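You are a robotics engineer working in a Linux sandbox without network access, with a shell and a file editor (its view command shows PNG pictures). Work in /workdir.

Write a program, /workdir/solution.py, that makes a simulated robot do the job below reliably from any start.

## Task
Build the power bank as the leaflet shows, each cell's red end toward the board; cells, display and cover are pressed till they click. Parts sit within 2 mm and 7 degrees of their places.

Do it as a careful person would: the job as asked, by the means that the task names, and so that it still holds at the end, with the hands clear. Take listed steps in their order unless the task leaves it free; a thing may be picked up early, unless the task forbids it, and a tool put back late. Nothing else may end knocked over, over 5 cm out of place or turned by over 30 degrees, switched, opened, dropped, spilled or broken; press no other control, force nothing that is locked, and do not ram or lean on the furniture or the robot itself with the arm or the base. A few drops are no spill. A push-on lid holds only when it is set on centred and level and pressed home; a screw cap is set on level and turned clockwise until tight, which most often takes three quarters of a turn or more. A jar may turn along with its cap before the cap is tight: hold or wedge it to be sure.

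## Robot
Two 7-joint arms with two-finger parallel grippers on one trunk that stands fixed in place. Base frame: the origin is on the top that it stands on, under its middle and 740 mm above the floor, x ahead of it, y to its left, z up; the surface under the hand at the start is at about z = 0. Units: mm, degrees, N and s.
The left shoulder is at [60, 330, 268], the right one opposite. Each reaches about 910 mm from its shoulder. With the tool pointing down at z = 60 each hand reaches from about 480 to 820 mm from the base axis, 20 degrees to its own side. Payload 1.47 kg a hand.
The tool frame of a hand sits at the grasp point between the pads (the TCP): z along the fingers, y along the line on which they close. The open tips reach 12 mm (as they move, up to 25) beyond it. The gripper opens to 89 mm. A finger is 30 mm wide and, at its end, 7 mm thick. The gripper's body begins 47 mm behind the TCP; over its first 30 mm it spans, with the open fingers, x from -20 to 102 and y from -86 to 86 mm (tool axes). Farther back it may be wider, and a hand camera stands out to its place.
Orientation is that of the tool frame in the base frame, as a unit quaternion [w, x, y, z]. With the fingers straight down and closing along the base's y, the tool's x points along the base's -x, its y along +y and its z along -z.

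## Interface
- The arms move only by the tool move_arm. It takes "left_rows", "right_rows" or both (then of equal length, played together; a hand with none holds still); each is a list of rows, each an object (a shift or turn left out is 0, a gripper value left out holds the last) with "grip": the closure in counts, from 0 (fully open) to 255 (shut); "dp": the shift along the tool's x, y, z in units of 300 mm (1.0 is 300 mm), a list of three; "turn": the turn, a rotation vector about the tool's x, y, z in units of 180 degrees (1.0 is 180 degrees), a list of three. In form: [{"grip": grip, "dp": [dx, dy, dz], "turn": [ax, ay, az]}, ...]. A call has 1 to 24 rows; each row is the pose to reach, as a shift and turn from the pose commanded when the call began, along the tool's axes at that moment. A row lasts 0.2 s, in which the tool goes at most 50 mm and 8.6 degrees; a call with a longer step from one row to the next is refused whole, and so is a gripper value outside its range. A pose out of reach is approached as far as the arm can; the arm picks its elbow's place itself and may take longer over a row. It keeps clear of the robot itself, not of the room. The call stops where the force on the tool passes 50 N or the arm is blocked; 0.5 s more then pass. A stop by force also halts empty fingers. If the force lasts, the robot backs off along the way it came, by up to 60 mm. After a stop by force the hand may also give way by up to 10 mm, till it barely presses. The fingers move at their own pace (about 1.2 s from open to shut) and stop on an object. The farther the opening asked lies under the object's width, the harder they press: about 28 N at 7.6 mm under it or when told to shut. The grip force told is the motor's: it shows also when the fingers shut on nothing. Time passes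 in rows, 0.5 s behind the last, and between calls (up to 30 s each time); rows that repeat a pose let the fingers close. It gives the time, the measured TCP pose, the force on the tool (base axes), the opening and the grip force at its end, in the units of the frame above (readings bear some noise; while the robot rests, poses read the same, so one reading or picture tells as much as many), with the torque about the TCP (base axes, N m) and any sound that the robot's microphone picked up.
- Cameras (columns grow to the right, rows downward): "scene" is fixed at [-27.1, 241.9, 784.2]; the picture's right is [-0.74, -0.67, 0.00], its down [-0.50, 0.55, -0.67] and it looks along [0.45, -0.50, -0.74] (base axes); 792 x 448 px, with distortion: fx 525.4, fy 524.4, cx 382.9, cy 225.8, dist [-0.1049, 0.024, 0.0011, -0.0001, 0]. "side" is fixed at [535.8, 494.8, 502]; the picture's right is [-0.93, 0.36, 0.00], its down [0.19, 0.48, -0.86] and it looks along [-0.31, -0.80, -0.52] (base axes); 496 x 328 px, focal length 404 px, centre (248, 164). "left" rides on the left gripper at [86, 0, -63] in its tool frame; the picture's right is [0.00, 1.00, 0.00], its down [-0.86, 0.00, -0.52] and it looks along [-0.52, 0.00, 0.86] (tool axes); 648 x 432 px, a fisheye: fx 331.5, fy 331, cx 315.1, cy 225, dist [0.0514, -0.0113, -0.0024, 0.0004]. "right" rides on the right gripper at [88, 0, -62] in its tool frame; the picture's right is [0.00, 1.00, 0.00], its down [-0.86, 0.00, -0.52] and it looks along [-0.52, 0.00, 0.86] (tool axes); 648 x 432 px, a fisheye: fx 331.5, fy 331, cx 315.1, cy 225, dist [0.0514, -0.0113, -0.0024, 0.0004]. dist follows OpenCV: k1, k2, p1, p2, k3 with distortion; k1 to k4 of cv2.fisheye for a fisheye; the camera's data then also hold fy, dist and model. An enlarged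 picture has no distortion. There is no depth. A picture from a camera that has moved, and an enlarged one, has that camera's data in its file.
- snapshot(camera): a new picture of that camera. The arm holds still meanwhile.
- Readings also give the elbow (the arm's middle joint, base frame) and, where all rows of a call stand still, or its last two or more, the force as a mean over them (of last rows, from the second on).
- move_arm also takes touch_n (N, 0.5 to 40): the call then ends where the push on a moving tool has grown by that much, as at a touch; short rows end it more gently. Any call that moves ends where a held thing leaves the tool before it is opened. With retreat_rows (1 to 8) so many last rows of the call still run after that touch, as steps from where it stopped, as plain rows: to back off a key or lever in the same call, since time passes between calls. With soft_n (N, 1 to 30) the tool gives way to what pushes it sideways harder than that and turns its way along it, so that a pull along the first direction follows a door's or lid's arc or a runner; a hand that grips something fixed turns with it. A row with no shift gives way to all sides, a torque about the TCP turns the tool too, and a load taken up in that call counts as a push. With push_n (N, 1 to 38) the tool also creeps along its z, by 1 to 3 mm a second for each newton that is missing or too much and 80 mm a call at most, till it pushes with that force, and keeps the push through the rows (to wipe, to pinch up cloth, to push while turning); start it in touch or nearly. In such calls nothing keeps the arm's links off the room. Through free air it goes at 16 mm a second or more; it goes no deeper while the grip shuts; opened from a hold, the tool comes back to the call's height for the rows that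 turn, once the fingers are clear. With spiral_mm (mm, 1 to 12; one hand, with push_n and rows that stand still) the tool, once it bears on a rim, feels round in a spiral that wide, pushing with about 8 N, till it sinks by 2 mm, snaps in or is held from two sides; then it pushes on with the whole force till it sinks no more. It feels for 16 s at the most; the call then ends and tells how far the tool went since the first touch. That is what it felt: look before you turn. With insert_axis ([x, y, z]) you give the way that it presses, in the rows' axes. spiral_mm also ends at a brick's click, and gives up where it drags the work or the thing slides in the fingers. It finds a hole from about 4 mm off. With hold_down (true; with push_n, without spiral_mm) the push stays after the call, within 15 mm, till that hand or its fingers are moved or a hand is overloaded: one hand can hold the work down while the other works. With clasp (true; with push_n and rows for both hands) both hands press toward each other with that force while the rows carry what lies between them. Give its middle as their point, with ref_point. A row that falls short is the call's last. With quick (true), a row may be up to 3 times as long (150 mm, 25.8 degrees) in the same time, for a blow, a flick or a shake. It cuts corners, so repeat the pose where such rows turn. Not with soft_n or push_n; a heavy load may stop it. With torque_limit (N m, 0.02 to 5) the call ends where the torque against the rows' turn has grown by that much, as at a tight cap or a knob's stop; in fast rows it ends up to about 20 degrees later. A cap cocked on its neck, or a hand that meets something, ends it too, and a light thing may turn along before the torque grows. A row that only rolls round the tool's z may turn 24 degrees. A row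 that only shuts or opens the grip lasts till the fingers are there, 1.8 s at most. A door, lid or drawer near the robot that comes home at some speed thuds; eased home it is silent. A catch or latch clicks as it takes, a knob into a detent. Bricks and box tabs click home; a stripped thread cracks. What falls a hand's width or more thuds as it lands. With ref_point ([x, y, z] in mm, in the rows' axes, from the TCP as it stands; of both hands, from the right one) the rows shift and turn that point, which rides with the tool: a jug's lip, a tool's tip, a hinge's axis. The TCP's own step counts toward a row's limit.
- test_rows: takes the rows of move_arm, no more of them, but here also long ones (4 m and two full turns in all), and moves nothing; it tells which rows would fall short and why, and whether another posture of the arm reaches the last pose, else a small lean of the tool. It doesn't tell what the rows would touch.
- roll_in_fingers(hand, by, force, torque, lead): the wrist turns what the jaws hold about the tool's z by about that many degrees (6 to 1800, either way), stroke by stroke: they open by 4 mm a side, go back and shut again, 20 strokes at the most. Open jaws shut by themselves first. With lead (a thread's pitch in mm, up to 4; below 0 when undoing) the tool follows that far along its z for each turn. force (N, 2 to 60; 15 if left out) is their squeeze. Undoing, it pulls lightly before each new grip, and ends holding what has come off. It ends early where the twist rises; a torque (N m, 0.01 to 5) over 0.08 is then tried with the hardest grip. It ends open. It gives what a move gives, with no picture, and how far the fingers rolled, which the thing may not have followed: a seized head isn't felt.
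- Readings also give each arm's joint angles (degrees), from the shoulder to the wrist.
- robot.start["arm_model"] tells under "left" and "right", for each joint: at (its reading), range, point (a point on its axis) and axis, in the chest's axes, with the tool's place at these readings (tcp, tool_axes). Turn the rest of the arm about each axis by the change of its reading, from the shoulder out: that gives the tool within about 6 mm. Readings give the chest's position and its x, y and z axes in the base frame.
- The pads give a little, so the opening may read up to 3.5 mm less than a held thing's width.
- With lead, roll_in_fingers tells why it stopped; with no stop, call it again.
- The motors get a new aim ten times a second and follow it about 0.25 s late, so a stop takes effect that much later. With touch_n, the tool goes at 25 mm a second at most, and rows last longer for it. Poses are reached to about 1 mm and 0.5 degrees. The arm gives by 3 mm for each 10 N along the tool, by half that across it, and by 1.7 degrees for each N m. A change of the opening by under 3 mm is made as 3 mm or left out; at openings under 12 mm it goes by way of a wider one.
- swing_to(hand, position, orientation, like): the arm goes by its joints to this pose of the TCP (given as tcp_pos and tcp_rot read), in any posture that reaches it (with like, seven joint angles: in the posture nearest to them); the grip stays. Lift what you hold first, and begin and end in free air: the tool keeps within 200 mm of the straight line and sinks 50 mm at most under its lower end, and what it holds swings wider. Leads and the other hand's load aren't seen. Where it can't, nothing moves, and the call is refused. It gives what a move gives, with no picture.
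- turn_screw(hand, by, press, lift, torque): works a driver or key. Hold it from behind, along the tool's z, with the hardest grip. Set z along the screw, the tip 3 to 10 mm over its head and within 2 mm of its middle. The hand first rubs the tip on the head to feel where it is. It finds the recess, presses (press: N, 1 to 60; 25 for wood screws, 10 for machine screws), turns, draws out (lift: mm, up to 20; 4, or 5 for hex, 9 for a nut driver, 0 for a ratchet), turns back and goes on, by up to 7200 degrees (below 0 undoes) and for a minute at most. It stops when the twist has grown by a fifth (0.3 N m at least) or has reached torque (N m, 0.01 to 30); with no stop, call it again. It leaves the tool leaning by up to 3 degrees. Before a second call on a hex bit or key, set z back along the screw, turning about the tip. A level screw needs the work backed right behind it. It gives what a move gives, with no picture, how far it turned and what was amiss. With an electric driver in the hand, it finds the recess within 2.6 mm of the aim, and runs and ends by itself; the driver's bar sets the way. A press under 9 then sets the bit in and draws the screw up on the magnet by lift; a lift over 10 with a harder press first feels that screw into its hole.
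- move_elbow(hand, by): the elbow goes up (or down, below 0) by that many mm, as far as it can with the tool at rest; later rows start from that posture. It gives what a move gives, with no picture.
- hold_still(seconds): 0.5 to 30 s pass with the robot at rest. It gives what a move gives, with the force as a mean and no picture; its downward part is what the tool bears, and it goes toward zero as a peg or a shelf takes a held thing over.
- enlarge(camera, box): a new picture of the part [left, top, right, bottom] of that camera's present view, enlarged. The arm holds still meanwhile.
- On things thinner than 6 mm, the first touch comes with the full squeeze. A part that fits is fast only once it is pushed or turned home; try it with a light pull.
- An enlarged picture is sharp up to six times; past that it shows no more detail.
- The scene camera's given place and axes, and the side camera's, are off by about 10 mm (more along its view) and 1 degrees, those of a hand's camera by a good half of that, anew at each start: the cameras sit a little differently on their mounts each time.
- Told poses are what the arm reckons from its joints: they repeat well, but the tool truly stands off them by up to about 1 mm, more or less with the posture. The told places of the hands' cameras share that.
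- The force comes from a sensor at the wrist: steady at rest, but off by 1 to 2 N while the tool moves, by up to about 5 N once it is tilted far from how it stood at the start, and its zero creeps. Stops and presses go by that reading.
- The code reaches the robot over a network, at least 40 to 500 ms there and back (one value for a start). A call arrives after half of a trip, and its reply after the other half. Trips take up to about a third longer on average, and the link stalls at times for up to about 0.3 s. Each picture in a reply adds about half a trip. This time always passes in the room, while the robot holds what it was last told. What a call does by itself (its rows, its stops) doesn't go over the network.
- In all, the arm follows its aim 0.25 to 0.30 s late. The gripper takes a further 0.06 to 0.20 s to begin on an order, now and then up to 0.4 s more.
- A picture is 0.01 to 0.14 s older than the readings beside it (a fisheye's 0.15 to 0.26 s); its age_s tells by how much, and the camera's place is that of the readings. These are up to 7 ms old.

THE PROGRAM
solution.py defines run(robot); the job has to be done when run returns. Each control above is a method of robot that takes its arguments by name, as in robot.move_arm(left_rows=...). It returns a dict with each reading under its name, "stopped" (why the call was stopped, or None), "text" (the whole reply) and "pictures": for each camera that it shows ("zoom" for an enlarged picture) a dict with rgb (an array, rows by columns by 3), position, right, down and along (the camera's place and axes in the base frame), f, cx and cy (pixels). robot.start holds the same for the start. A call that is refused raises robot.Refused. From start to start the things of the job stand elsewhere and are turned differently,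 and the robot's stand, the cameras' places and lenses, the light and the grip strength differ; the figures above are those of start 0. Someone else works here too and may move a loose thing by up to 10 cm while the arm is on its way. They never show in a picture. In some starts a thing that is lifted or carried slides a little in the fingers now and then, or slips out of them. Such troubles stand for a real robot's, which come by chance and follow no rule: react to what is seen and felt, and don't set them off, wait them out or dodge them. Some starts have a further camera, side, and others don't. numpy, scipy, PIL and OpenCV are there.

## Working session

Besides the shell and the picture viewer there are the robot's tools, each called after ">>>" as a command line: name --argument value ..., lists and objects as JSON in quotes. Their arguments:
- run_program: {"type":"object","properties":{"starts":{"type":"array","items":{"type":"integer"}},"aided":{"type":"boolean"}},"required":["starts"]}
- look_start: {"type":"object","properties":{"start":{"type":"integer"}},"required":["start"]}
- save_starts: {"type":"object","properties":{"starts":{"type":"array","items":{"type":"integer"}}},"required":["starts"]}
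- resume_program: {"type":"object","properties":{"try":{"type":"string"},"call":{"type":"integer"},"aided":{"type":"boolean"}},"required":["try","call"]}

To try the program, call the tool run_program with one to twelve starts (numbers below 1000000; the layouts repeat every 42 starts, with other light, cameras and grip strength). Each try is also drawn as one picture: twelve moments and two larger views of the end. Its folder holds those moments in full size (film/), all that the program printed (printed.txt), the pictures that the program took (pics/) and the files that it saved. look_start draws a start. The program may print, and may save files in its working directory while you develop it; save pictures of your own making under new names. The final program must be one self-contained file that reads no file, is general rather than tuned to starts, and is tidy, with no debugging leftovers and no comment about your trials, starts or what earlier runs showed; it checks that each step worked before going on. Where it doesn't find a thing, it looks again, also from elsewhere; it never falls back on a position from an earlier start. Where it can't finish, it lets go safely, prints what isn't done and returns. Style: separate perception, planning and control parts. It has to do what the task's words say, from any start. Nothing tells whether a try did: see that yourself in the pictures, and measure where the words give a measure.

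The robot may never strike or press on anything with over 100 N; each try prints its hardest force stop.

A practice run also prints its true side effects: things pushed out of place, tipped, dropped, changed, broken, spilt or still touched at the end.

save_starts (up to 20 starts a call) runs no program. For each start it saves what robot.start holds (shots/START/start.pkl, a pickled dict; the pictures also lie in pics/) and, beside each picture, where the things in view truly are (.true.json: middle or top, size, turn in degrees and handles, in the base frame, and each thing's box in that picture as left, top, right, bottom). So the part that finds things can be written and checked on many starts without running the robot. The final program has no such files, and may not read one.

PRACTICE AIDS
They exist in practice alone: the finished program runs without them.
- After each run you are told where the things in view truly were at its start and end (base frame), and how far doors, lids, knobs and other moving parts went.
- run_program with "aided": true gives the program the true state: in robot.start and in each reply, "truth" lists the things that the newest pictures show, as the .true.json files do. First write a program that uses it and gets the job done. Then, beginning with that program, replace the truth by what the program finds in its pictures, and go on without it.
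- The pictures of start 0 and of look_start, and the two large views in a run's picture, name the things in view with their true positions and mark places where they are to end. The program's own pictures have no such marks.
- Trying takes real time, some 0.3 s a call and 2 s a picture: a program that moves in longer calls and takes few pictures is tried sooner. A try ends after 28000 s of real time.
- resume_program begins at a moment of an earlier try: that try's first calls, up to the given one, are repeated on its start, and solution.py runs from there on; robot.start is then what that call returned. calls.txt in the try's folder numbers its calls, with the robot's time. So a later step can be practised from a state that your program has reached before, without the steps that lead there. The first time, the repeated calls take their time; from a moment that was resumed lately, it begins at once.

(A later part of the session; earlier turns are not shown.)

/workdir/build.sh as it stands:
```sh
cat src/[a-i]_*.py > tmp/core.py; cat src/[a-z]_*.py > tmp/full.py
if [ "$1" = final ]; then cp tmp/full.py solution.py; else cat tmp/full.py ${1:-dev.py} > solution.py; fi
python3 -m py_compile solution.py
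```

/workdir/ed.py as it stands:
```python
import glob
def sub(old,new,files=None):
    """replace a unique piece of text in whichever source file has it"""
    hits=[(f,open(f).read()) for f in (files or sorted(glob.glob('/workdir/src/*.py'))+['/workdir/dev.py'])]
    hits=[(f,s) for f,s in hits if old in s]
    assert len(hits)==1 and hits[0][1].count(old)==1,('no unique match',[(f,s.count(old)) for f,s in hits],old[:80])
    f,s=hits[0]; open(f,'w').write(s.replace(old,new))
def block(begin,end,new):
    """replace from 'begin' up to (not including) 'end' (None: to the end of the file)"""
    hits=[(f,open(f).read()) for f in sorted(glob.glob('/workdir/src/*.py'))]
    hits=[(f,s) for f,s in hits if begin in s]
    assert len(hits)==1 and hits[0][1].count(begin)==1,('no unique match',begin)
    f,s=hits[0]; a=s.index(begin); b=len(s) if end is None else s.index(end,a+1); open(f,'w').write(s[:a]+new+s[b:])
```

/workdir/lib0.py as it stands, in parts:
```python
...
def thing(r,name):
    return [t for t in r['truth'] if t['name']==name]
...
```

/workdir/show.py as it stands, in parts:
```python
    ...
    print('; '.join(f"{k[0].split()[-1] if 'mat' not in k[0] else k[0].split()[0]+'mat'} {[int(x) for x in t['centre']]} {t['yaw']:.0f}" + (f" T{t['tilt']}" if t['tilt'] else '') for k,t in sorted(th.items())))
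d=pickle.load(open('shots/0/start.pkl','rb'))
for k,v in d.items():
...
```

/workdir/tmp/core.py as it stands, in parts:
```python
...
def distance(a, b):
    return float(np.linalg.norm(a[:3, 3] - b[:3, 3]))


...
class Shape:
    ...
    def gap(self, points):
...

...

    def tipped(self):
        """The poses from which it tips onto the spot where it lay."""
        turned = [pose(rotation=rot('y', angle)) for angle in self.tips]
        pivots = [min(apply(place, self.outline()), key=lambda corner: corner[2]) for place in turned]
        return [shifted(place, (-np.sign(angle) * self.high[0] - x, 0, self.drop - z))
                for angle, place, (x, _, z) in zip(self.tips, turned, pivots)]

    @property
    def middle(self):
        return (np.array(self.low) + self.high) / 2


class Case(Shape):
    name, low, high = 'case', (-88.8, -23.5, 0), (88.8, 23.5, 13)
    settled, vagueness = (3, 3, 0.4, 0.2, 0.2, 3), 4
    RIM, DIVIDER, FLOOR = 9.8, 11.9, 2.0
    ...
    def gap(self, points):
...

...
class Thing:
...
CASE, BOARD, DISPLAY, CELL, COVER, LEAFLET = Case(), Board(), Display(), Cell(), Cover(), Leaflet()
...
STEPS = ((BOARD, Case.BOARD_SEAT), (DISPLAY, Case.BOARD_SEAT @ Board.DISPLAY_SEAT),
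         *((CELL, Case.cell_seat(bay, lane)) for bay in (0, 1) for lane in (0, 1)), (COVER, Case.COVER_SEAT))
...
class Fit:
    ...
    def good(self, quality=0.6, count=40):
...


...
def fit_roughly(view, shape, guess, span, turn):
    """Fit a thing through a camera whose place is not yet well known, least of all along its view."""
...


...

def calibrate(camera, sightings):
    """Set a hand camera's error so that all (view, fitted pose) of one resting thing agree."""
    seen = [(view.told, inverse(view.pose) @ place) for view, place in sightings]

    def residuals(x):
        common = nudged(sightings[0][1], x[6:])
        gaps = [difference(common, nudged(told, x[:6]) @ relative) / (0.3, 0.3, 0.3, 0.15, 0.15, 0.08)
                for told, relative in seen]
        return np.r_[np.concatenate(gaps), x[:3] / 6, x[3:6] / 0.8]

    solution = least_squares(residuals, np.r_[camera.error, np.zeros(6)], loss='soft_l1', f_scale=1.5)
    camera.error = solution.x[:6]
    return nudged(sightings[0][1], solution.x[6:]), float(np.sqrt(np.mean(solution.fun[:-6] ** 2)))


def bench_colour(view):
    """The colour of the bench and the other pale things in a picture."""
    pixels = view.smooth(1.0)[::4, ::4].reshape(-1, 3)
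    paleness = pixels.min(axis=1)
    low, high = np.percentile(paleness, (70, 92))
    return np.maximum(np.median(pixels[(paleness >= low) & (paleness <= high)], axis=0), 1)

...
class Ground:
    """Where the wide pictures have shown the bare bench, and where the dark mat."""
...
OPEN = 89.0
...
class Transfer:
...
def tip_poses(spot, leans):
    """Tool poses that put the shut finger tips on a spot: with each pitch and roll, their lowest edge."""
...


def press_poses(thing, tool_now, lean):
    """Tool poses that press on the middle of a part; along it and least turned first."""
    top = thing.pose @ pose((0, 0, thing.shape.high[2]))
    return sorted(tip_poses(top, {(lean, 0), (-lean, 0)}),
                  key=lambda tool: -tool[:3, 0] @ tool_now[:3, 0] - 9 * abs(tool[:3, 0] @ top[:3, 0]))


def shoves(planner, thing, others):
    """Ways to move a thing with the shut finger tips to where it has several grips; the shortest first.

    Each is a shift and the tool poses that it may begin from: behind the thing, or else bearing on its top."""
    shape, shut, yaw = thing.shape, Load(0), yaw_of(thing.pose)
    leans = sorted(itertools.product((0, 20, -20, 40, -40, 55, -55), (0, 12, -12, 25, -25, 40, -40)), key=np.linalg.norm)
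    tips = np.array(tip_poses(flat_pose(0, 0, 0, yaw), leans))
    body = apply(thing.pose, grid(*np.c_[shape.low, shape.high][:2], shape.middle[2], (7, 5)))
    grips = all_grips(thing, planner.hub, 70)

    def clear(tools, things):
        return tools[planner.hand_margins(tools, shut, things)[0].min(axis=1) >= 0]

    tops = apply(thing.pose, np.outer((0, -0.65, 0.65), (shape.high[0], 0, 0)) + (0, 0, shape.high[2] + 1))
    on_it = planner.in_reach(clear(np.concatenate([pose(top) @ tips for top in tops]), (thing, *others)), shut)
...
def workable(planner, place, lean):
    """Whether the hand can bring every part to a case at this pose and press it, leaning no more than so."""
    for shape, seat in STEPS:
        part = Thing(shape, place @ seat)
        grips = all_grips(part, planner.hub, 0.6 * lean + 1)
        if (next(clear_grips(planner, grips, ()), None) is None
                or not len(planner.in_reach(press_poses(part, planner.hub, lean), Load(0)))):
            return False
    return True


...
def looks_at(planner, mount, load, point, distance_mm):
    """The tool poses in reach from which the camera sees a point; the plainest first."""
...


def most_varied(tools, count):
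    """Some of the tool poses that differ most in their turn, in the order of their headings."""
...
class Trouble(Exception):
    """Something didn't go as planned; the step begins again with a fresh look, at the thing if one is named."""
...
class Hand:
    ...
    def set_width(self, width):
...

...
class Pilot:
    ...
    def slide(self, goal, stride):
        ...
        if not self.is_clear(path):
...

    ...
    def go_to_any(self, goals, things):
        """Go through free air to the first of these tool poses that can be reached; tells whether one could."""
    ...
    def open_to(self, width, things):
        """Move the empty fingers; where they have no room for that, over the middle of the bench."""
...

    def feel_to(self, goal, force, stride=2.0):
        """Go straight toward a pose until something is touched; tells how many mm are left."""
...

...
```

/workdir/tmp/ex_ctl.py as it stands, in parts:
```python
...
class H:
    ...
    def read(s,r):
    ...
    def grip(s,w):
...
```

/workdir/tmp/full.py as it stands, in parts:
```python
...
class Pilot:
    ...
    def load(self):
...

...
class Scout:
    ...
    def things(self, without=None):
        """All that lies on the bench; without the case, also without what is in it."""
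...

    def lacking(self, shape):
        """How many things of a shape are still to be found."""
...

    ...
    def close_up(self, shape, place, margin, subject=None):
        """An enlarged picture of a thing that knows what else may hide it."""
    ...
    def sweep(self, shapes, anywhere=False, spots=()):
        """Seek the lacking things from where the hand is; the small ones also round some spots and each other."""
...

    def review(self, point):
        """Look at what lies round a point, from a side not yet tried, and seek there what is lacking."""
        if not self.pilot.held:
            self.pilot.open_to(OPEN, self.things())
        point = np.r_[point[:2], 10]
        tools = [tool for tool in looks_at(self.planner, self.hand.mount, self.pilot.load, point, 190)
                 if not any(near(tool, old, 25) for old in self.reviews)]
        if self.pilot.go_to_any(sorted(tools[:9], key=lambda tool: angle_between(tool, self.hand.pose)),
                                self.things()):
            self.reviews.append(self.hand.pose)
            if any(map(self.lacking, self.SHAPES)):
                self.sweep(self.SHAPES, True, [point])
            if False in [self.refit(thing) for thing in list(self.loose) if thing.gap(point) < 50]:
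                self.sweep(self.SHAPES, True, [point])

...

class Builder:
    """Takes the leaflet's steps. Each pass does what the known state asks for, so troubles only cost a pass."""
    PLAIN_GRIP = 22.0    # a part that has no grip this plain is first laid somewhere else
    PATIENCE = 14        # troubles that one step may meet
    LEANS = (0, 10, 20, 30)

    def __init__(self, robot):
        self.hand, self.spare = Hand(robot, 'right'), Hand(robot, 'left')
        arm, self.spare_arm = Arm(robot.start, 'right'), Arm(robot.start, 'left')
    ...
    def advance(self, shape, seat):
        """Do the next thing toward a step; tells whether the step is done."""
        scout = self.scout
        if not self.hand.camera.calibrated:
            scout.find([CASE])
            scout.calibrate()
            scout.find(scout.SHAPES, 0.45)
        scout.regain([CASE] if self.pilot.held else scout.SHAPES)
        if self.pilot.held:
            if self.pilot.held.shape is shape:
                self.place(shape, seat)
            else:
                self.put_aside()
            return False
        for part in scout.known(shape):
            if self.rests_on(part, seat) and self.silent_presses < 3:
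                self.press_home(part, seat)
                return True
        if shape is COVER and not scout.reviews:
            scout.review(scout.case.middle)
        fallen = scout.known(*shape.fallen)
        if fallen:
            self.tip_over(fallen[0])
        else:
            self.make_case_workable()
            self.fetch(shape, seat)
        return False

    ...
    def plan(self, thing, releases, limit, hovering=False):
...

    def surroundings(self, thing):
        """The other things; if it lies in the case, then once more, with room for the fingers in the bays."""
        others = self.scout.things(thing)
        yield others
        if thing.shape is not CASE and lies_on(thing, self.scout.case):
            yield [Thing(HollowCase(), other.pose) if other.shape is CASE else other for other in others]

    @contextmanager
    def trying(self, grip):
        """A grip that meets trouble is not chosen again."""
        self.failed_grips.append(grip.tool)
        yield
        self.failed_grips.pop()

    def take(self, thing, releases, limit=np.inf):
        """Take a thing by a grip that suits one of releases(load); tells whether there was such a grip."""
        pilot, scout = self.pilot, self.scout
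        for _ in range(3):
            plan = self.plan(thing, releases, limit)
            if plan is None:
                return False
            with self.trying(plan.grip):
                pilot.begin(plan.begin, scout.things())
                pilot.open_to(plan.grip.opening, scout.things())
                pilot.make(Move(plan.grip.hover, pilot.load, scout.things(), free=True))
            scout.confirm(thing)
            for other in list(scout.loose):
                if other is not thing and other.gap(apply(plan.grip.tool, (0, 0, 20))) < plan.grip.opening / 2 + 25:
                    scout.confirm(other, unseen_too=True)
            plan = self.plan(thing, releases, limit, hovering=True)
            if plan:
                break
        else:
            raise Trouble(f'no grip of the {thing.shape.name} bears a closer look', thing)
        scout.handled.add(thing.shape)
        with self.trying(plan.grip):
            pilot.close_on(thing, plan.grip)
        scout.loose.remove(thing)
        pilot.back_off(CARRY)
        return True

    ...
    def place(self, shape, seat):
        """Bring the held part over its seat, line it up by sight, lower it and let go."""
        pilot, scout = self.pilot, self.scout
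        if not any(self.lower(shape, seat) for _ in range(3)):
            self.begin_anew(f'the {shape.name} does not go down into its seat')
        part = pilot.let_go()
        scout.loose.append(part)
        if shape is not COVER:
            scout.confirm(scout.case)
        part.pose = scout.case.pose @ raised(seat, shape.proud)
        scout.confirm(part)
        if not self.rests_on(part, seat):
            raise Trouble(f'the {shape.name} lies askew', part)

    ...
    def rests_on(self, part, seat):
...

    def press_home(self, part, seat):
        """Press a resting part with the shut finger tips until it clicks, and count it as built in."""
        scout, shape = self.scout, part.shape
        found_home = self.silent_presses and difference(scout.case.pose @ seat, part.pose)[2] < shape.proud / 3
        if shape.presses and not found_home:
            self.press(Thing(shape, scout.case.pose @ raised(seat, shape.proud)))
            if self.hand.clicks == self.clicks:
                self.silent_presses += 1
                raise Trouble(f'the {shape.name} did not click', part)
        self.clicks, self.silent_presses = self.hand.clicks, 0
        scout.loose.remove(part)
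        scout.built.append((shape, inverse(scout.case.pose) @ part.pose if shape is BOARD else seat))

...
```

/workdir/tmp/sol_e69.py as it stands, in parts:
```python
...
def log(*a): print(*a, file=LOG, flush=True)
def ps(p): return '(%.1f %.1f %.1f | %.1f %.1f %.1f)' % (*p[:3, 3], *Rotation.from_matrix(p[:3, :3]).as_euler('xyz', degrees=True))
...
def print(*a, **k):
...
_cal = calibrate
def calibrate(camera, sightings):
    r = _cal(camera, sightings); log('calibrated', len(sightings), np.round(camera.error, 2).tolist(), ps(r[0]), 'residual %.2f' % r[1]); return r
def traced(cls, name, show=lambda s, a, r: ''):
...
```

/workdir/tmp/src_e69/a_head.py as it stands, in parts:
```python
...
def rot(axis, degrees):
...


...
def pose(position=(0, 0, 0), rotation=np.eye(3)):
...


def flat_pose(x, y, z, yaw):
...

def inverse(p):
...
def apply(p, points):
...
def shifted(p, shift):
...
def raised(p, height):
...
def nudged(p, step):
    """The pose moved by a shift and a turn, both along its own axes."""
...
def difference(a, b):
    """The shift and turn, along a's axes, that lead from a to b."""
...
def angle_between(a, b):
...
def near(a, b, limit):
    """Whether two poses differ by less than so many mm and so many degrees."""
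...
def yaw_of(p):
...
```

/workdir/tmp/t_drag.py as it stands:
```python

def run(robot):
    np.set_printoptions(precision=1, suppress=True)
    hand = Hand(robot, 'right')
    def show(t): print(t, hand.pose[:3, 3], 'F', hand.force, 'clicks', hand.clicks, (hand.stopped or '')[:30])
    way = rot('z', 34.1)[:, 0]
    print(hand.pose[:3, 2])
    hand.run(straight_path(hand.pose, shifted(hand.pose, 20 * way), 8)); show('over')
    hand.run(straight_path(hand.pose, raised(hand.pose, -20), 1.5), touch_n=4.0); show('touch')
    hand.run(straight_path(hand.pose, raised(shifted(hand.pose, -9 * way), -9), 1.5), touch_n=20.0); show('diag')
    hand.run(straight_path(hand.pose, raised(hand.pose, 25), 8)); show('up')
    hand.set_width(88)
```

```bash
cd /workdir && cat > tmp/e70.py <<'E'
from ed import *
block('def calibrate(camera, sightings):',None,'''def calibrate(camera, sightings):
    """Set a hand camera's error so that the (view, fitted pose) of one resting thing agree, but for a few strays.

    Gives the thing's pose, or None if too few of them agree."""
    seen = [(view.told, inverse(view.pose) @ place) for view, place in sightings]

    def residuals(x):
        common = nudged(sightings[0][1], x[6:])
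        gaps = [difference(common, nudged(told, x[:6]) @ relative) / (0.3, 0.3, 0.3, 0.15, 0.15, 0.08)
                for told, relative in seen]
        return np.r_[np.concatenate(gaps), x[:3] / 6, x[3:6] / 0.8]

    while len(seen) >= 5:
        solution = least_squares(residuals, np.zeros(12), loss='soft_l1', f_scale=1.5)
        misfits = np.sqrt(np.mean(solution.fun[:-6].reshape(-1, 6) ** 2, axis=1))
        if misfits.max() < 3:
            camera.error, camera.calibrated = solution.x[:6], True
            return nudged(sightings[0][1], solution.x[6:])
        del seen[misfits.argmax()]
    return None
''')
block('    def review(self, point):','class Builder:','''    def fresh_looks(self, point):
        """The tool poses not yet tried from which the camera sees a point."""
        return [tool for tool in looks_at(self.planner, self.hand.mount, self.pilot.load, point, 193)
                if not any(near(tool, old, 25) for old in self.reviews)]

    def review(self, point):
        """Look at what lies round a point, from a side not yet tried, and seek there what is lacking."""
        if not self.pilot.held:
            self.pilot.open_to(OPEN, self.things())
        point = np.r_[point[:2], 10]
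        tools = sorted(self.fresh_looks(point)[:9], key=lambda tool: angle_between(tool, self.hand.pose))
        if self.pilot.go_to_any(tools, self.things()):
            self.reviews.append(self.hand.pose)
            if any(map(self.lacking, self.SHAPES)):
                self.sweep(self.SHAPES, True, [point])
            nearby = [thing for thing in self.loose if thing.gap(point) < (110 if thing.shape is CASE else 50)]
            if False in list(map(self.refit, nearby)):
                self.sweep(self.SHAPES, True, [point])

    def calibrate(self):
        """Learn how the camera sits on the hand, from views of the case from many sides."""
        case, sightings = self.case, []
        for tool in most_varied(self.fresh_looks(case.middle), 8):
            if self.pilot.go_to_any([tool], self.things()):
                view = self.close_up(CASE, case.pose, 20, case)
                fit = fit_roughly(view, CASE, case.pose, 20, 4)
                if fit.good(0.8):
                    case.pose = fit.pose
                    sightings.append((view, fit.pose))
                else:
                    self.reviews.append(tool)
        self.loose.clear()
        place = calibrate(self.hand.camera, sightings)
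        if place is None:
            raise Trouble('the views of the case disagree', weight=3)
        self.ground, self.leaflet_score, self.loose, self.reviews = Ground(), 0.0, [Thing(CASE, place)], []


''')
sub('''            if self.rests_on(part, seat) and self.silent_presses < 3:''','''            if (self.rests_on(part, seat) or self.raised_end(part, seat)) and self.silent_presses < 3:''')
sub('''    @contextmanager
    def trying(self, grip):
        """A grip that meets trouble is not chosen again."""
        self.failed_grips.append(grip.tool)
        yield
        self.failed_grips.pop()
''','''    @contextmanager
    def trying(self, *tools):
        """Grips at these tool poses are not chosen again if there is trouble."""
        self.failed_grips += tools
        yield
        del self.failed_grips[-len(tools):]
''')
sub('''            with self.trying(plan.grip):
                pilot.begin''','''            with self.trying(plan.grip.tool):
                pilot.begin''')
sub('''        with self.trying(plan.grip):
            pilot.close_on''','''        with self.trying(plan.grip.tool, plan.grip.tool @ pose(rotation=rot('z', 180))):
            pilot.close_on''')
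sub('''        if not self.rests_on(part, seat):
            raise Trouble(f'the {shape.name} lies askew', part)''','''        if not self.rests_on(part, seat):
            raise Trouble(f'the {shape.name} lies askew', part)''')
block('    def press_home(self, part, seat):','def run(robot):','''    def raised_end(self, part, seat):
        """Which end of a cell (1 or -1, else 0) stands up over its bay while the other one is down in it."""
        x, y, z, _, pitch, yaw = difference(self.scout.case.pose @ seat, part.pose)
        tilted_in_bay = part.shape is CELL and max(abs(x), 2 * abs(y), abs(yaw)) < 4 and z < 9.5
        return -np.sign(pitch) if tilted_in_bay and 5.5 < abs(pitch) < 14 else 0

    def press_home(self, part, seat):
        """Press a resting part with the shut finger tips until it clicks, and count it as built in."""
        scout, shape, end = self.scout, part.shape, self.raised_end(part, seat)
        found_home = self.silent_presses and difference(scout.case.pose @ seat, part.pose)[2] < shape.proud / 3
        if shape.presses and (end or not found_home):
            self.press(part if end else Thing(shape, scout.case.pose @ raised(seat, shape.proud)), end)
            if self.hand.clicks == self.clicks:
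                self.silent_presses += 1
                raise Trouble(f'the {shape.name} did not click', part)
        self.clicks, self.silent_presses = self.hand.clicks, 0
        scout.loose.remove(part)
        scout.built.append((shape, inverse(scout.case.pose) @ part.pose if shape is BOARD else seat))

    def press(self, part, end):
        """Press down on a part, harder each time, until there is a click; on a raised end, also toward the other."""
        pilot, hand, shape = self.pilot, self.hand, part.shape
        spot = flat_pose(*apply(part.pose, (20 * end, 0, shape.high[2])), yaw_of(part.pose)) if end else part.face
        way = -end * spot[:3, 0] - (0, 0, 1)
        hand.set_width(0)
        if not any(pilot.go_to_any([raised(tool, 12) for tool in press_poses(spot, hand.pose, lean)],
                                   self.scout.things()) for lean in self.LEANS):
            raise Trouble(f'there is no way to press the {shape.name}', part, 3)
        touching = raised(hand.pose, -12)
        for force in shape.presses:
            pilot.slide(shifted(touching, -3 * way), 5.0)
            pilot.feel_to(shifted(touching, (3 + shape.proud + 0.35 * force) * way), force, 1.5)
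            if hand.clicks > self.clicks:
                break
        pilot.slide(raised(touching, 12), 8.0)


''')
sub('''    @property
    def top(self):
        return float''','''    @property
    def face(self):
        """The pose of the middle of its upper side."""
        return self.pose @ pose((0, 0, self.shape.high[2]))

    @property
    def top(self):
        return float''')
block('def press_poses(thing, tool_now, lean):','def shoves(','''def press_poses(spot, tool_now, lean):
    """Tool poses that press on a spot; along its x and least turned first."""
    return sorted(tip_poses(spot, {(lean, 0), (-lean, 0)}),
                  key=lambda tool: -tool[:3, 0] @ tool_now[:3, 0] - 9 * abs(tool[:3, 0] @ spot[:3, 0]))


''')
sub('press_poses(part, planner.hub, lean)','press_poses(part.face, planner.hub, lean)')
sub('''    leans = sorted(itertools.product((0, 20, -20, 40, -40, 55, -55), (0, 12, -12, 25, -25, 40, -40)), key=np.linalg.norm)
    tips = np.array(tip_poses(flat_pose(0, 0, 0, yaw), leans))''','''    leans = itertools.product((0, 20, -20, 40, -40, 55, -55), (0, 12, -12, 25, -25, 40, -40))
    tips = np.array(tip_poses(flat_pose(0, 0, 0, yaw), sorted(leans, key=np.linalg.norm)))''')
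sub('''    r = _cal(camera, sightings); log('calibrated', len(sightings), np.round(camera.error, 2).tolist(), ps(r[0]), 'residual %.2f' % r[1]); return r''','''    r = _cal(camera, sightings); log('calibrated', len(sightings), np.round(camera.error, 2).tolist(), r is not None and ps(r)); return r''')
E
PYTHONPATH=. python3 tmp/e70.py && sh build.sh && cat src/a_head.py | sed -n 1,122p | grep -n "def near" -A4; grep -n "class Arm" -A22 src/f_arm.py; ls runs/049_start84 | head; grep -n "arm_model" -r tmp/*.py | head -5
```

```text
85:def near(a, b, limit):
86-    """Whether two poses differ by less than so many mm and so many degrees."""
87-    return distance(a, b) < limit and angle_between(a, b) < limit
88-
89-
5:class Arm:
6-    """Kinematics of one arm. Joint angles come in batches, one posture a row."""
7-
8-    def __init__(self, start, side):
9-        model = start['arm_model'][side]
10-        chest = pose(start['chest position'], np.array(start['chest axes']).T)
11-        points, axes = apply(chest, model['point']), unit(model['axis']) @ chest[:3, :3].T
12-        tool = chest @ pose(model['tcp'], Rotation.from_matrix(np.array(model['tool_axes']).T).as_matrix())
13-        self.limits = np.array(model['range'], float)
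14-        self._set_chain(points, axes, tool)
15-        links = self.links(-np.array([model['at']], float))[0]
16-        self._set_chain(np.array([apply(link, p) for link, p in zip(links, points)]),
17-                        np.array([link[:3, :3] @ a for link, a in zip(links, axes)]), links[6] @ tool)
18-        self.shoulder = self.points[0]
19-        self.signs = np.sign(self.axes[:, 1] + self.axes[:, 2])
20-
21-    def _set_chain(self, points, axes, tool):
22-        self.points, self.axes, self.tool = points, axes, tool
23-        self._twists = np.zeros((7, 4, 4))
24-        for twist, p, (x, y, z) in zip(self._twists, points, axes):
25-            twist[:3, :3] = (0, -z, y), (z, 0, -x), (-y, x, 0)
26-            twist[:3, 3] = -twist[:3, :3] @ p
27-        self._squares = self._twists @ self._twists
calls.txt
film
film.png
fits.pkl
log.txt
pics
printed.txt
solution.py
tmp/core.py:1031:        model = start['arm_model'][side]
tmp/full.py:1031:        model = start['arm_model'][side]
tmp/kin0.py:5:d=start(23); m=d['arm_model']['right']; print(m); print(d['chest position'])
tmp/m.py:125:        model = start['arm_model'][side]
tmp/sol_e64.py:1015:        model = start['arm_model'][side]
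```

```bash
cd /workdir && cat > tmp/e71.py <<'E'
from ed import *
sub('''        for tool in most_varied(self.fresh_looks(case.middle), 8):
            if self.pilot.go_to_any([tool], self.things()):''','''        self.reviews = most_varied(self.fresh_looks(case.middle), 8)
        for tool in self.reviews:
            if self.pilot.go_to_any([tool], self.things()):''')
sub('''                else:
                    self.reviews.append(tool)
''','')
E
PYTHONPATH=. python3 tmp/e71.py && sh build.sh && for r in 041_start57:294 046_start69:286 049_start73:455 049_start89:363; do n=${r#*:}; sed -n "$((n-4)),$((n))p" runs/${r%:*}/log.txt | cut -c1-120; grep "^calibrated" runs/${r%:*}/log.txt; done; ls shots | head -3; cat > tmp/t_end.py <<'E'


def run(robot):
    import pickle
    np.set_printoptions(precision=1, suppress=True)
    def P(x, y, z, a, b, c): return pose((x, y, z), Rotation.from_euler('xyz', (a, b, c), degrees=True).as_matrix())
    STATES = STATES_
    here = np.array(robot.start['right_tcp_pos'])
    _, case, cell, k = min(STATES, key=lambda s: np.linalg.norm(here - s[0]))
    class R:
        Refused = robot.Refused
        start = dict(pickle.loads(START_), **{a: b for a, b in robot.start.items() if a != 'arm_model'})
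        def __getattr__(s, n):
            def f(**kw):
                r = getattr(robot, n)(**kw)
                if 'touch_n' in kw: print(kw['touch_n'], r['right_tcp_pos'], r['right_wrist_force'], r.get('heard'))
                return r
            return f
    b = Builder(R()); b.hand.camera.calibrated = True
    part = Thing(CELL, P(*cell)); b.scout.loose = [Thing(CASE, P(*case)), part]
    seat = min((s for sh, s in STEPS[2:6]), key=lambda s: distance(b.scout.case.pose @ s, part.pose))
    b.scout.built = list(STEPS[:2])
    print('end', b.raised_end(part, seat), difference(b.scout.case.pose @ seat, part.pose))
    b.press_home(part, seat)
E
```

```text
  fit p50 refit case span 3 q 0.96 n 629 (362.0 -136.7 3.8 | 0.1 0.1 -90.0) d [-0.1 -0.2  0.4  0.   0.1 -0. ]
  fit p51 refit cell span 3 q 0.52 n 171 (372.4 -114.6 24.1 | -0.0 0.0 -91.7) d [-1.8 -0.8  1.8  0.   0.  -2.4]
  fit p51 refit cell span 3 q 0.95 n 150 (372.6 -116.9 23.2 | -0.0 10.5 -89.3) d [ 0.4 -0.7  1.  -0.   0.4 -0.1]
< review 0.7s 
rests_on cell [ 1.  -0.4  8.2 -0.1 10.4  0.7] False
calibrated 8 [3.51, -0.12, -0.93, 0.16, 0.21, -0.23] (362.0 -137.7 3.5 | -0.0 -0.1 -89.9) residual 0.71
  fit p50 refit case span 3 q 0.95 n 642 (346.8 -134.5 3.8 | -0.2 0.2 -92.4) d [ 0.1 -0.2  0.1  0.   0.1  0. ]
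  fit p51 refit cell span 3 q 0.69 n 171 (357.9 -119.2 24.3 | -0.0 -0.0 -90.3) d [ 4.4 -0.8  1.1 -0.  -0.   0.9]
  fit p51 refit cell span 3 q 1.00 n 207 (358.2 -114.9 22.8 | -0.3 -7.5 -91.6) d [ 0.1 -0.6 -0.4 -0.   0.9 -0.4]
< review 0.6s 
rests_on cell [ 0.7 -0.6  7.8 -0.  -7.8  0.8] False
calibrated 8 [1.79, -2.29, -9.64, 0.11, -0.19, -0.25] (346.4 -135.3 3.6 | -0.1 -0.1 -92.4) residual 1.18
  fit p65 refit case span 3 q 0.84 n 600 (255.2 -118.5 2.6 | 0.8 0.1 148.1) d [-0.  -0.2 -0.7 -1.3 -0.2  0.1]
  fit p66 refit cell span 3 q 0.60 n 171 (205.9 -100.6 22.7 | 0.0 -0.0 145.0) d [ 1.2  0.4  2.  -0.  -0.  -1.9]
  fit p66 refit cell span 3 q 0.95 n 154 (208.1 -102.2 22.9 | 2.2 -7.5 146.6) d [-1.3  0.6  2.3 -0.   1.8 -0.4]
< review 0.6s 
rests_on cell [-1.4  0.5  8.6  0.1 -7.6 -1.3] False
calibrated 7 [1.19, -4.97, 0.15, -0.69, -0.28, 0.41] (253.7 -118.3 3.0 | -0.1 0.2 148.5) residual 0.59
  fit p60 refit case span 3 q 0.94 n 658 (437.1 -197.0 3.9 | 0.0 -0.2 -19.6) d [-0.1  0.2  0.3 -0.2 -0.1 -0. ]
  fit p61 refit cell span 3 q 0.57 n 171 (479.9 -224.2 23.3 | -0.0 0.0 -20.0) d [-2.1  0.   0.7 -0.   0.  -0.2]
  fit p61 refit cell span 3 q 0.98 n 146 (481.7 -224.8 23.6 | 0.2 9.6 -19.8) d [-0.4  0.1  1.   0.  -0.6 -0. ]
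< review 0.7s 
rests_on cell [ 1.4 -0.2  8.6  0.   9.7 -0.2] False
calibrated 8 [-3.07, -3.48, -5.61, -0.41, 0.19, 0.26] (435.2 -197.1 3.8 | 0.3 0.1 -19.5) residual 0.83
0
1
10
```

```bash
cd /workdir && python3 - <<'E'
import pickle
d=pickle.load(open('shots/0/start.pkl','rb'))
keep={k:d[k] for k in ('arm_model','chest position','chest axes')}
S=[((370.8,-128.3,109.3),(362.0,-136.7,3.8,0.1,0.1,-90.0),(372.6,-116.9,23.2,0,10.5,-89.3),0),
   ((355.6,-126.9,110),(346.8,-134.5,3.8,-0.2,0.2,-92.4),(358.2,-114.9,22.8,-0.3,-7.5,-91.6),0),
   ((216.6,-109.3,110.2),(255.2,-118.6,2.8,2.0,0.1,148.2),(208.1,-102.2,22.9,2.2,-7.5,146.6),0),
   ((492.9,-228.3,109.8),(437.0,-196.9,3.8,0.2,-0.1,-19.6),(481.7,-224.8,23.6,0.2,9.6,-19.8),0),
   ((242.8,-173.8,107.6),(275.3,-188.6,3.3,-1.7,-1.9,40.6),(251.5,-193.7,18.2,-2.2,-9.8,39.6),0)]
t=open('tmp/t_end.py').read().replace('STATES_',repr(S)).replace('START_',repr(pickle.dumps(keep)))
open('solution.py','w').write(open('tmp/full.py').read()+t)
E
python3 -m py_compile solution.py && echo ok
```

```text
ok
```

>>> resume_program --try "049_start84" --call 369

```text
start 84: the program ran to its end; ended at 591 s after 8 calls; force stops 0; side effects: none; picture: runs/051_start84/film.png
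truly, at the start (base frame, mm): power bank case middle [273.0, -187.0, 10.0], turned 33.0 degrees; charger board middle [332.0, 69.0, 14.0], turned -74.0 degrees; purple cell middle [475.0, -428.0, 9.0], turned -163.0 degrees; purple cell middle [198.0, -352.0, 9.0], turned 13.0 degrees; purple cell middle [362.0, -451.0, 9.0], turned -157.0 degrees; purple cell middle [506.0, -304.0, 9.0], turned -94.0 degrees; charge display middle [404.0, 89.0, 14.0], turned -74.0 degrees; power bank cover middle [407.0, -145.0, 10.0], turned -95.0 degrees; power bank leaflet middle [631.0, -164.0, 133.0], turned -89.0 degrees; black work mat middle [358.0, -141.0, 2.0], turned -95.0 degrees; small parts mat middle [365.0, 78.0, 5.0], turned -74.0 degrees; cell mat middle [399.0, -323.0, 4.0], turned -90.0 degrees; scrap tray middle [399.0, 213.0, 11.0], turned -90.0 degrees
truly, at the end (base frame, mm): power bank case middle [275.0, -189.0, 10.0], turned 41.0 degrees; charger board middle [220.0, -235.0, 12.0], turned 41.0 degrees; purple cell middle [475.0, -428.0, 9.0], turned -163.0 degrees; purple cell middle [266.0, -211.0, 14.0], turned 41.0 degrees; purple cell middle [362.0, -451.0, 9.0], turned -157.0 degrees; purple cell middle [251.0, -194.0, 13.0], turned 39.0 degrees; charge display middle [223.0, -233.0, 17.0], turned 40.0 degrees; power bank cover middle [409.0, -144.0, 10.0], turned -94.0 degrees; black work mat middle [359.0, -140.0, 2.0], turned -94.0 degrees; cell mat middle [402.0, -323.0, 4.0], turned -90.0 degrees; small parts mat middle [365.0, 78.0, 5.0], turned -74.0 degrees; power bank leaflet middle [631.0, -164.0, 133.0], turned -89.0 degrees; phone cover middle [369.0, 398.0, 29.0], turned -90.0 degrees; blue battery middle [429.0, 590.0, 14.0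], turned -90.0 degrees; green parts mat middle [389.0, 590.0, 5.0], turned -90.0 degrees; orange phone leaflet middle [633.0, 398.0, 133.0], turned -90.0 degrees
end 1.0 [-0.1  0.1  4.7 -0.6 -7.9 -1.3]
15 [258.2, -187.9, 46.9] [0.2, 0.3, 2.1] snap
```

>>> resume_program --try "041_start57" --call 167

```text
start 57: the program ran to its end; ended at 224 s after 7 calls; force stops 0; side effects: none; picture: runs/052_start57/film.png
truly, at the start (base frame, mm): power bank case middle [362.0, -138.0, 10.0], turned -90.0 degrees; charger board middle [399.0, 60.0, 14.0], turned -100.0 degrees; purple cell middle [214.0, -235.0, 9.0], turned -178.0 degrees; purple cell middle [486.0, -281.0, 12.0], turned -173.0 degrees; purple cell middle [475.0, -74.0, 12.0], turned -119.0 degrees; purple cell middle [393.0, -440.0, 9.0], turned -123.0 degrees; charge display middle [471.0, 47.0, 14.0], turned -100.0 degrees; power bank cover middle [289.0, -108.0, 8.0], turned -97.0 degrees; cell mat middle [399.0, -323.0, 4.0], turned -90.0 degrees; power bank leaflet middle [652.0, -169.0, 133.0], turned -90.0 degrees; black work mat middle [404.0, -138.0, 2.0], turned -90.0 degrees; small parts mat middle [432.0, 54.0, 5.0], turned -100.0 degrees; scrap tray middle [399.0, 213.0, 11.0], turned -90.0 degrees
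truly, at the end (base frame, mm): power bank case middle [362.0, -138.0, 10.0], turned -90.0 degrees; charger board middle [362.0, -66.0, 14.0], turned -90.0 degrees; purple cell middle [373.0, -117.0, 14.0], turned -90.0 degrees; purple cell middle [486.0, -281.0, 12.0], turned -173.0 degrees; purple cell middle [351.0, -117.0, 14.0], turned -90.0 degrees; purple cell middle [393.0, -440.0, 9.0], turned -123.0 degrees; charge display middle [362.0, -71.0, 19.0], turned -91.0 degrees; power bank cover middle [289.0, -108.0, 8.0], turned -97.0 degrees; black work mat middle [404.0, -138.0, 2.0], turned -90.0 degrees; small parts mat middle [432.0, 54.0, 5.0], turned -100.0 degrees; cell mat middle [399.0, -323.0, 4.0], turned -90.0 degrees; power bank leaflet middle [652.0, -169.0, 133.0], turned -90.0 degrees; scrap tray middle [399.0, 213.0, 11.0], turned -90.0 degrees; phone cover middle [369.0, 398.0, 29.0], turned -90.0 degrees; blue battery middle [429.0, 590.0, 14.0], turned -90.0 degrees; green parts mat middle [389.0, 590.0, 5.0], turned -90.0 degrees
end -1.0 [ 1.  -0.4  8.1 -0.2 10.4  0.7]
15 [373.9, -112.2, 47.3] [0.1, 2.6, 4.8] snap
```

>>> resume_program --try "046_start69" --call 179

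```text
start 69: the program ran to its end; ended at 302 s after 7 calls; force stops 0; side effects: none; picture: runs/053_start69/film.png
truly, at the start (base frame, mm): power bank case middle [346.0, -135.0, 10.0], turned -92.0 degrees; charger board middle [314.0, 51.0, 14.0], turned -66.0 degrees; purple cell middle [412.0, -368.0, 12.0], turned 91.0 degrees; purple cell middle [240.0, -275.0, 9.0], turned -90.0 degrees; purple cell middle [245.0, -85.0, 9.0], turned 56.0 degrees; purple cell middle [459.0, -396.0, 11.0], turned 77.0 degrees; charge display middle [382.0, 81.0, 14.0], turned -66.0 degrees; power bank cover middle [438.0, -139.0, 10.0], turned -92.0 degrees; cell mat middle [415.0, -341.0, 4.0], turned -88.0 degrees; small parts mat middle [346.0, 64.0, 5.0], turned -66.0 degrees; scrap tray middle [399.0, 213.0, 11.0], turned -90.0 degrees; power bank leaflet middle [645.0, -81.0, 133.0], turned -92.0 degrees; black work mat middle [388.0, -137.0, 2.0], turned -92.0 degrees
truly, at the end (base frame, mm): power bank case middle [346.0, -134.0, 10.0], turned -92.0 degrees; charger board middle [350.0, -62.0, 14.0], turned -92.0 degrees; purple cell middle [412.0, -368.0, 12.0], turned 91.0 degrees; purple cell middle [358.0, -113.0, 14.0], turned -91.0 degrees; purple cell middle [336.0, -112.0, 14.0], turned -93.0 degrees; purple cell middle [459.0, -396.0, 11.0], turned 77.0 degrees; charge display middle [349.0, -67.0, 19.0], turned -93.0 degrees; power bank cover middle [438.0, -139.0, 10.0], turned -92.0 degrees; black work mat middle [388.0, -136.0, 2.0], turned -92.0 degrees; small parts mat middle [346.0, 64.0, 5.0], turned -66.0 degrees; cell mat middle [415.0, -341.0, 4.0], turned -88.0 degrees; power bank leaflet middle [645.0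, -81.0, 133.0], turned -92.0 degrees; scrap tray middle [399.0, 213.0, 11.0], turned -90.0 degrees; phone cover middle [369.0, 398.0, 29.0], turned -90.0 degrees; blue battery middle [429.0, 590.0, 14.0], turned -90.0 degrees; green parts mat middle [389.0, 590.0, 5.0], turned -90.0 degrees
end 1.0 [ 0.7 -0.5  7.8 -0.  -7.7  0.8]
15 [358.5, -117.6, 47.0] [-1.5, -4.4, 9.8] snap
```

>>> resume_program --try "049_start73" --call 242

```text
start 73: the program ran to its end; ended at 397 s after 7 calls; force stops 0; side effects: none; picture: runs/054_start73/film.png
truly, at the start (base frame, mm): power bank case middle [254.0, -119.0, 10.0], turned 149.0 degrees; charger board middle [375.0, 69.0, 14.0], turned -95.0 degrees; purple cell middle [433.0, -259.0, 9.0], turned 166.0 degrees; purple cell middle [175.0, -293.0, 9.0], turned 8.0 degrees; purple cell middle [582.0, -369.0, 9.0], turned 173.0 degrees; purple cell middle [261.0, -236.0, 11.0], turned 148.0 degrees; charge display middle [449.0, 63.0, 14.0], turned -95.0 degrees; power bank cover middle [365.0, -437.0, 7.0], turned 170.0 degrees; power bank leaflet middle [656.0, -109.0, 133.0], turned -90.0 degrees; small parts mat middle [409.0, 66.0, 5.0], turned -95.0 degrees; black work mat middle [346.0, -147.0, 2.0], turned -81.0 degrees; cell mat middle [399.0, -323.0, 4.0], turned -90.0 degrees; scrap tray middle [399.0, 213.0, 11.0], turned -90.0 degrees
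truly, at the end (base frame, mm): power bank case middle [256.0, -120.0, 9.0], turned 149.0 degrees; charger board middle [317.0, -156.0, 14.0], turned 149.0 degrees; purple cell middle [219.0, -84.0, 14.0], turned 149.0 degrees; purple cell middle [269.0, -140.0, 14.0], turned 148.0 degrees; purple cell middle [208.0, -103.0, 15.0], turned 148.0 degrees; purple cell middle [280.0, -121.0, 14.0], turned 149.0 degrees; charge display middle [314.0, -154.0, 19.0], turned 149.0 degrees; power bank cover middle [365.0, -437.0, 7.0], turned 170.0 degrees; black work mat middle [347.0, -147.0, 2.0], turned -81.0 degrees; small parts mat middle [409.0, 66.0, 5.0], turned -95.0 degrees; cell mat middle [399.0, -323.0, 4.0], turned -90.0 degrees; scrap tray middle [399.0, 213.0, 11.0], turned -90.0 degrees; phone cover middle [369.0, 398.0, 29.0], turned -90.0 degrees; blue battery middle [429.0, 590.0, 14.0], turned -90.0 degrees; green parts mat middle [389.0, 590.0, 5.0], turned -90.0 degrees; orange phone leaflet middle [633.0, 398.0, 133.0], turned -90.0 degrees
end 1.0 [-1.4  0.5  8.6  0.1 -7.7 -1.3]
15 [204.8, -98.3, 46.1] [-5.2, 1.9, 8.1] snap
```

>>> resume_program --try "049_start89" --call 207

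```text
start 89: the program crashed; ended at 281 s after 3 calls; force stops 0; side effects: none; picture: runs/055_start89/film.png
truly, at the start (base frame, mm): power bank case middle [436.0, -197.0, 10.0], turned -19.0 degrees; charger board middle [387.0, 81.0, 14.0], turned -99.0 degrees; purple cell middle [470.0, -44.0, 12.0], turned 156.0 degrees; purple cell middle [149.0, -394.0, 9.0], turned -45.0 degrees; purple cell middle [236.0, -289.0, 9.0], turned -68.0 degrees; purple cell middle [437.0, -393.0, 11.0], turned 52.0 degrees; charge display middle [460.0, 69.0, 14.0], turned -99.0 degrees; power bank cover middle [229.0, -149.0, 7.0], turned -96.0 degrees; small parts mat middle [420.0, 76.0, 5.0], turned -99.0 degrees; cell mat middle [433.0, -334.0, 4.0], turned -99.0 degrees; black work mat middle [417.0, -133.0, 2.0], turned -88.0 degrees; scrap tray middle [399.0, 213.0, 11.0], turned -90.0 degrees; power bank leaflet middle [652.0, -143.0, 133.0], turned -90.0 degrees; orange phone leaflet middle [633.0, 398.0, 133.0], turned -90.0 degrees; phone cover middle [369.0, 398.0, 29.0], turned -90.0 degrees
truly, at the end (base frame, mm): power bank case middle [437.0, -197.0, 10.0], turned -19.0 degrees; charger board middle [370.0, -173.0, 14.0], turned -19.0 degrees; purple cell middle [414.0, -201.0, 14.0], turned -19.0 degrees; purple cell middle [149.0, -394.0, 9.0], turned -45.0 degrees; purple cell middle [481.0, -224.0, 21.0], turned -19.0 degrees; purple cell middle [421.0, -180.0, 14.0], turned -20.0 degrees; charge display middle [374.0, -175.0, 19.0], turned -19.0 degrees; power bank cover middle [229.0, -149.0, 7.0], turned -96.0 degrees; cell mat middle [433.0, -334.0, 4.0], turned -99.0 degrees; black work mat middle [417.0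, -133.0, 2.0], turned -88.0 degrees; power bank leaflet middle [652.0, -143.0, 133.0], turned -90.0 degrees; small parts mat middle [420.0, 76.0, 5.0], turned -99.0 degrees; phone cover middle [369.0, 398.0, 29.0], turned -90.0 degrees; blue battery middle [429.0, 590.0, 14.0], turned -90.0 degrees; green parts mat middle [389.0, 590.0, 5.0], turned -90.0 degrees; orange phone leaflet middle [633.0, 398.0, 133.0], turned -90.0 degrees
end -1.0 [ 1.5 -0.2  8.5  0.   9.7 -0.2]
Traceback (most recent call last):
  File "solution.py", line 2491, in run
    b.press_home(part, seat)
    ~~~~~~~~~~~~^^^^^^^^^^^^
  File "solution.py", line 2434, in press_home
    self.press(part if end else Thing(shape, scout.case.pose @ raised(seat, shape.proud)), end)
    ~~~~~~~~~~^^^^^^^^^^^^^^^^^^^^^^^^^^^^^^^^^^^^^^^^^^^^^^^^^^^^^^^^^^^^^^^^^^^^^^^^^^^^^^^^^
  File "solution.py", line 2450, in press
    raise Trouble(f'there is no way to press the {shape.name}', part, 3)
<run_path>.Trouble: there is no way to press the cell
```

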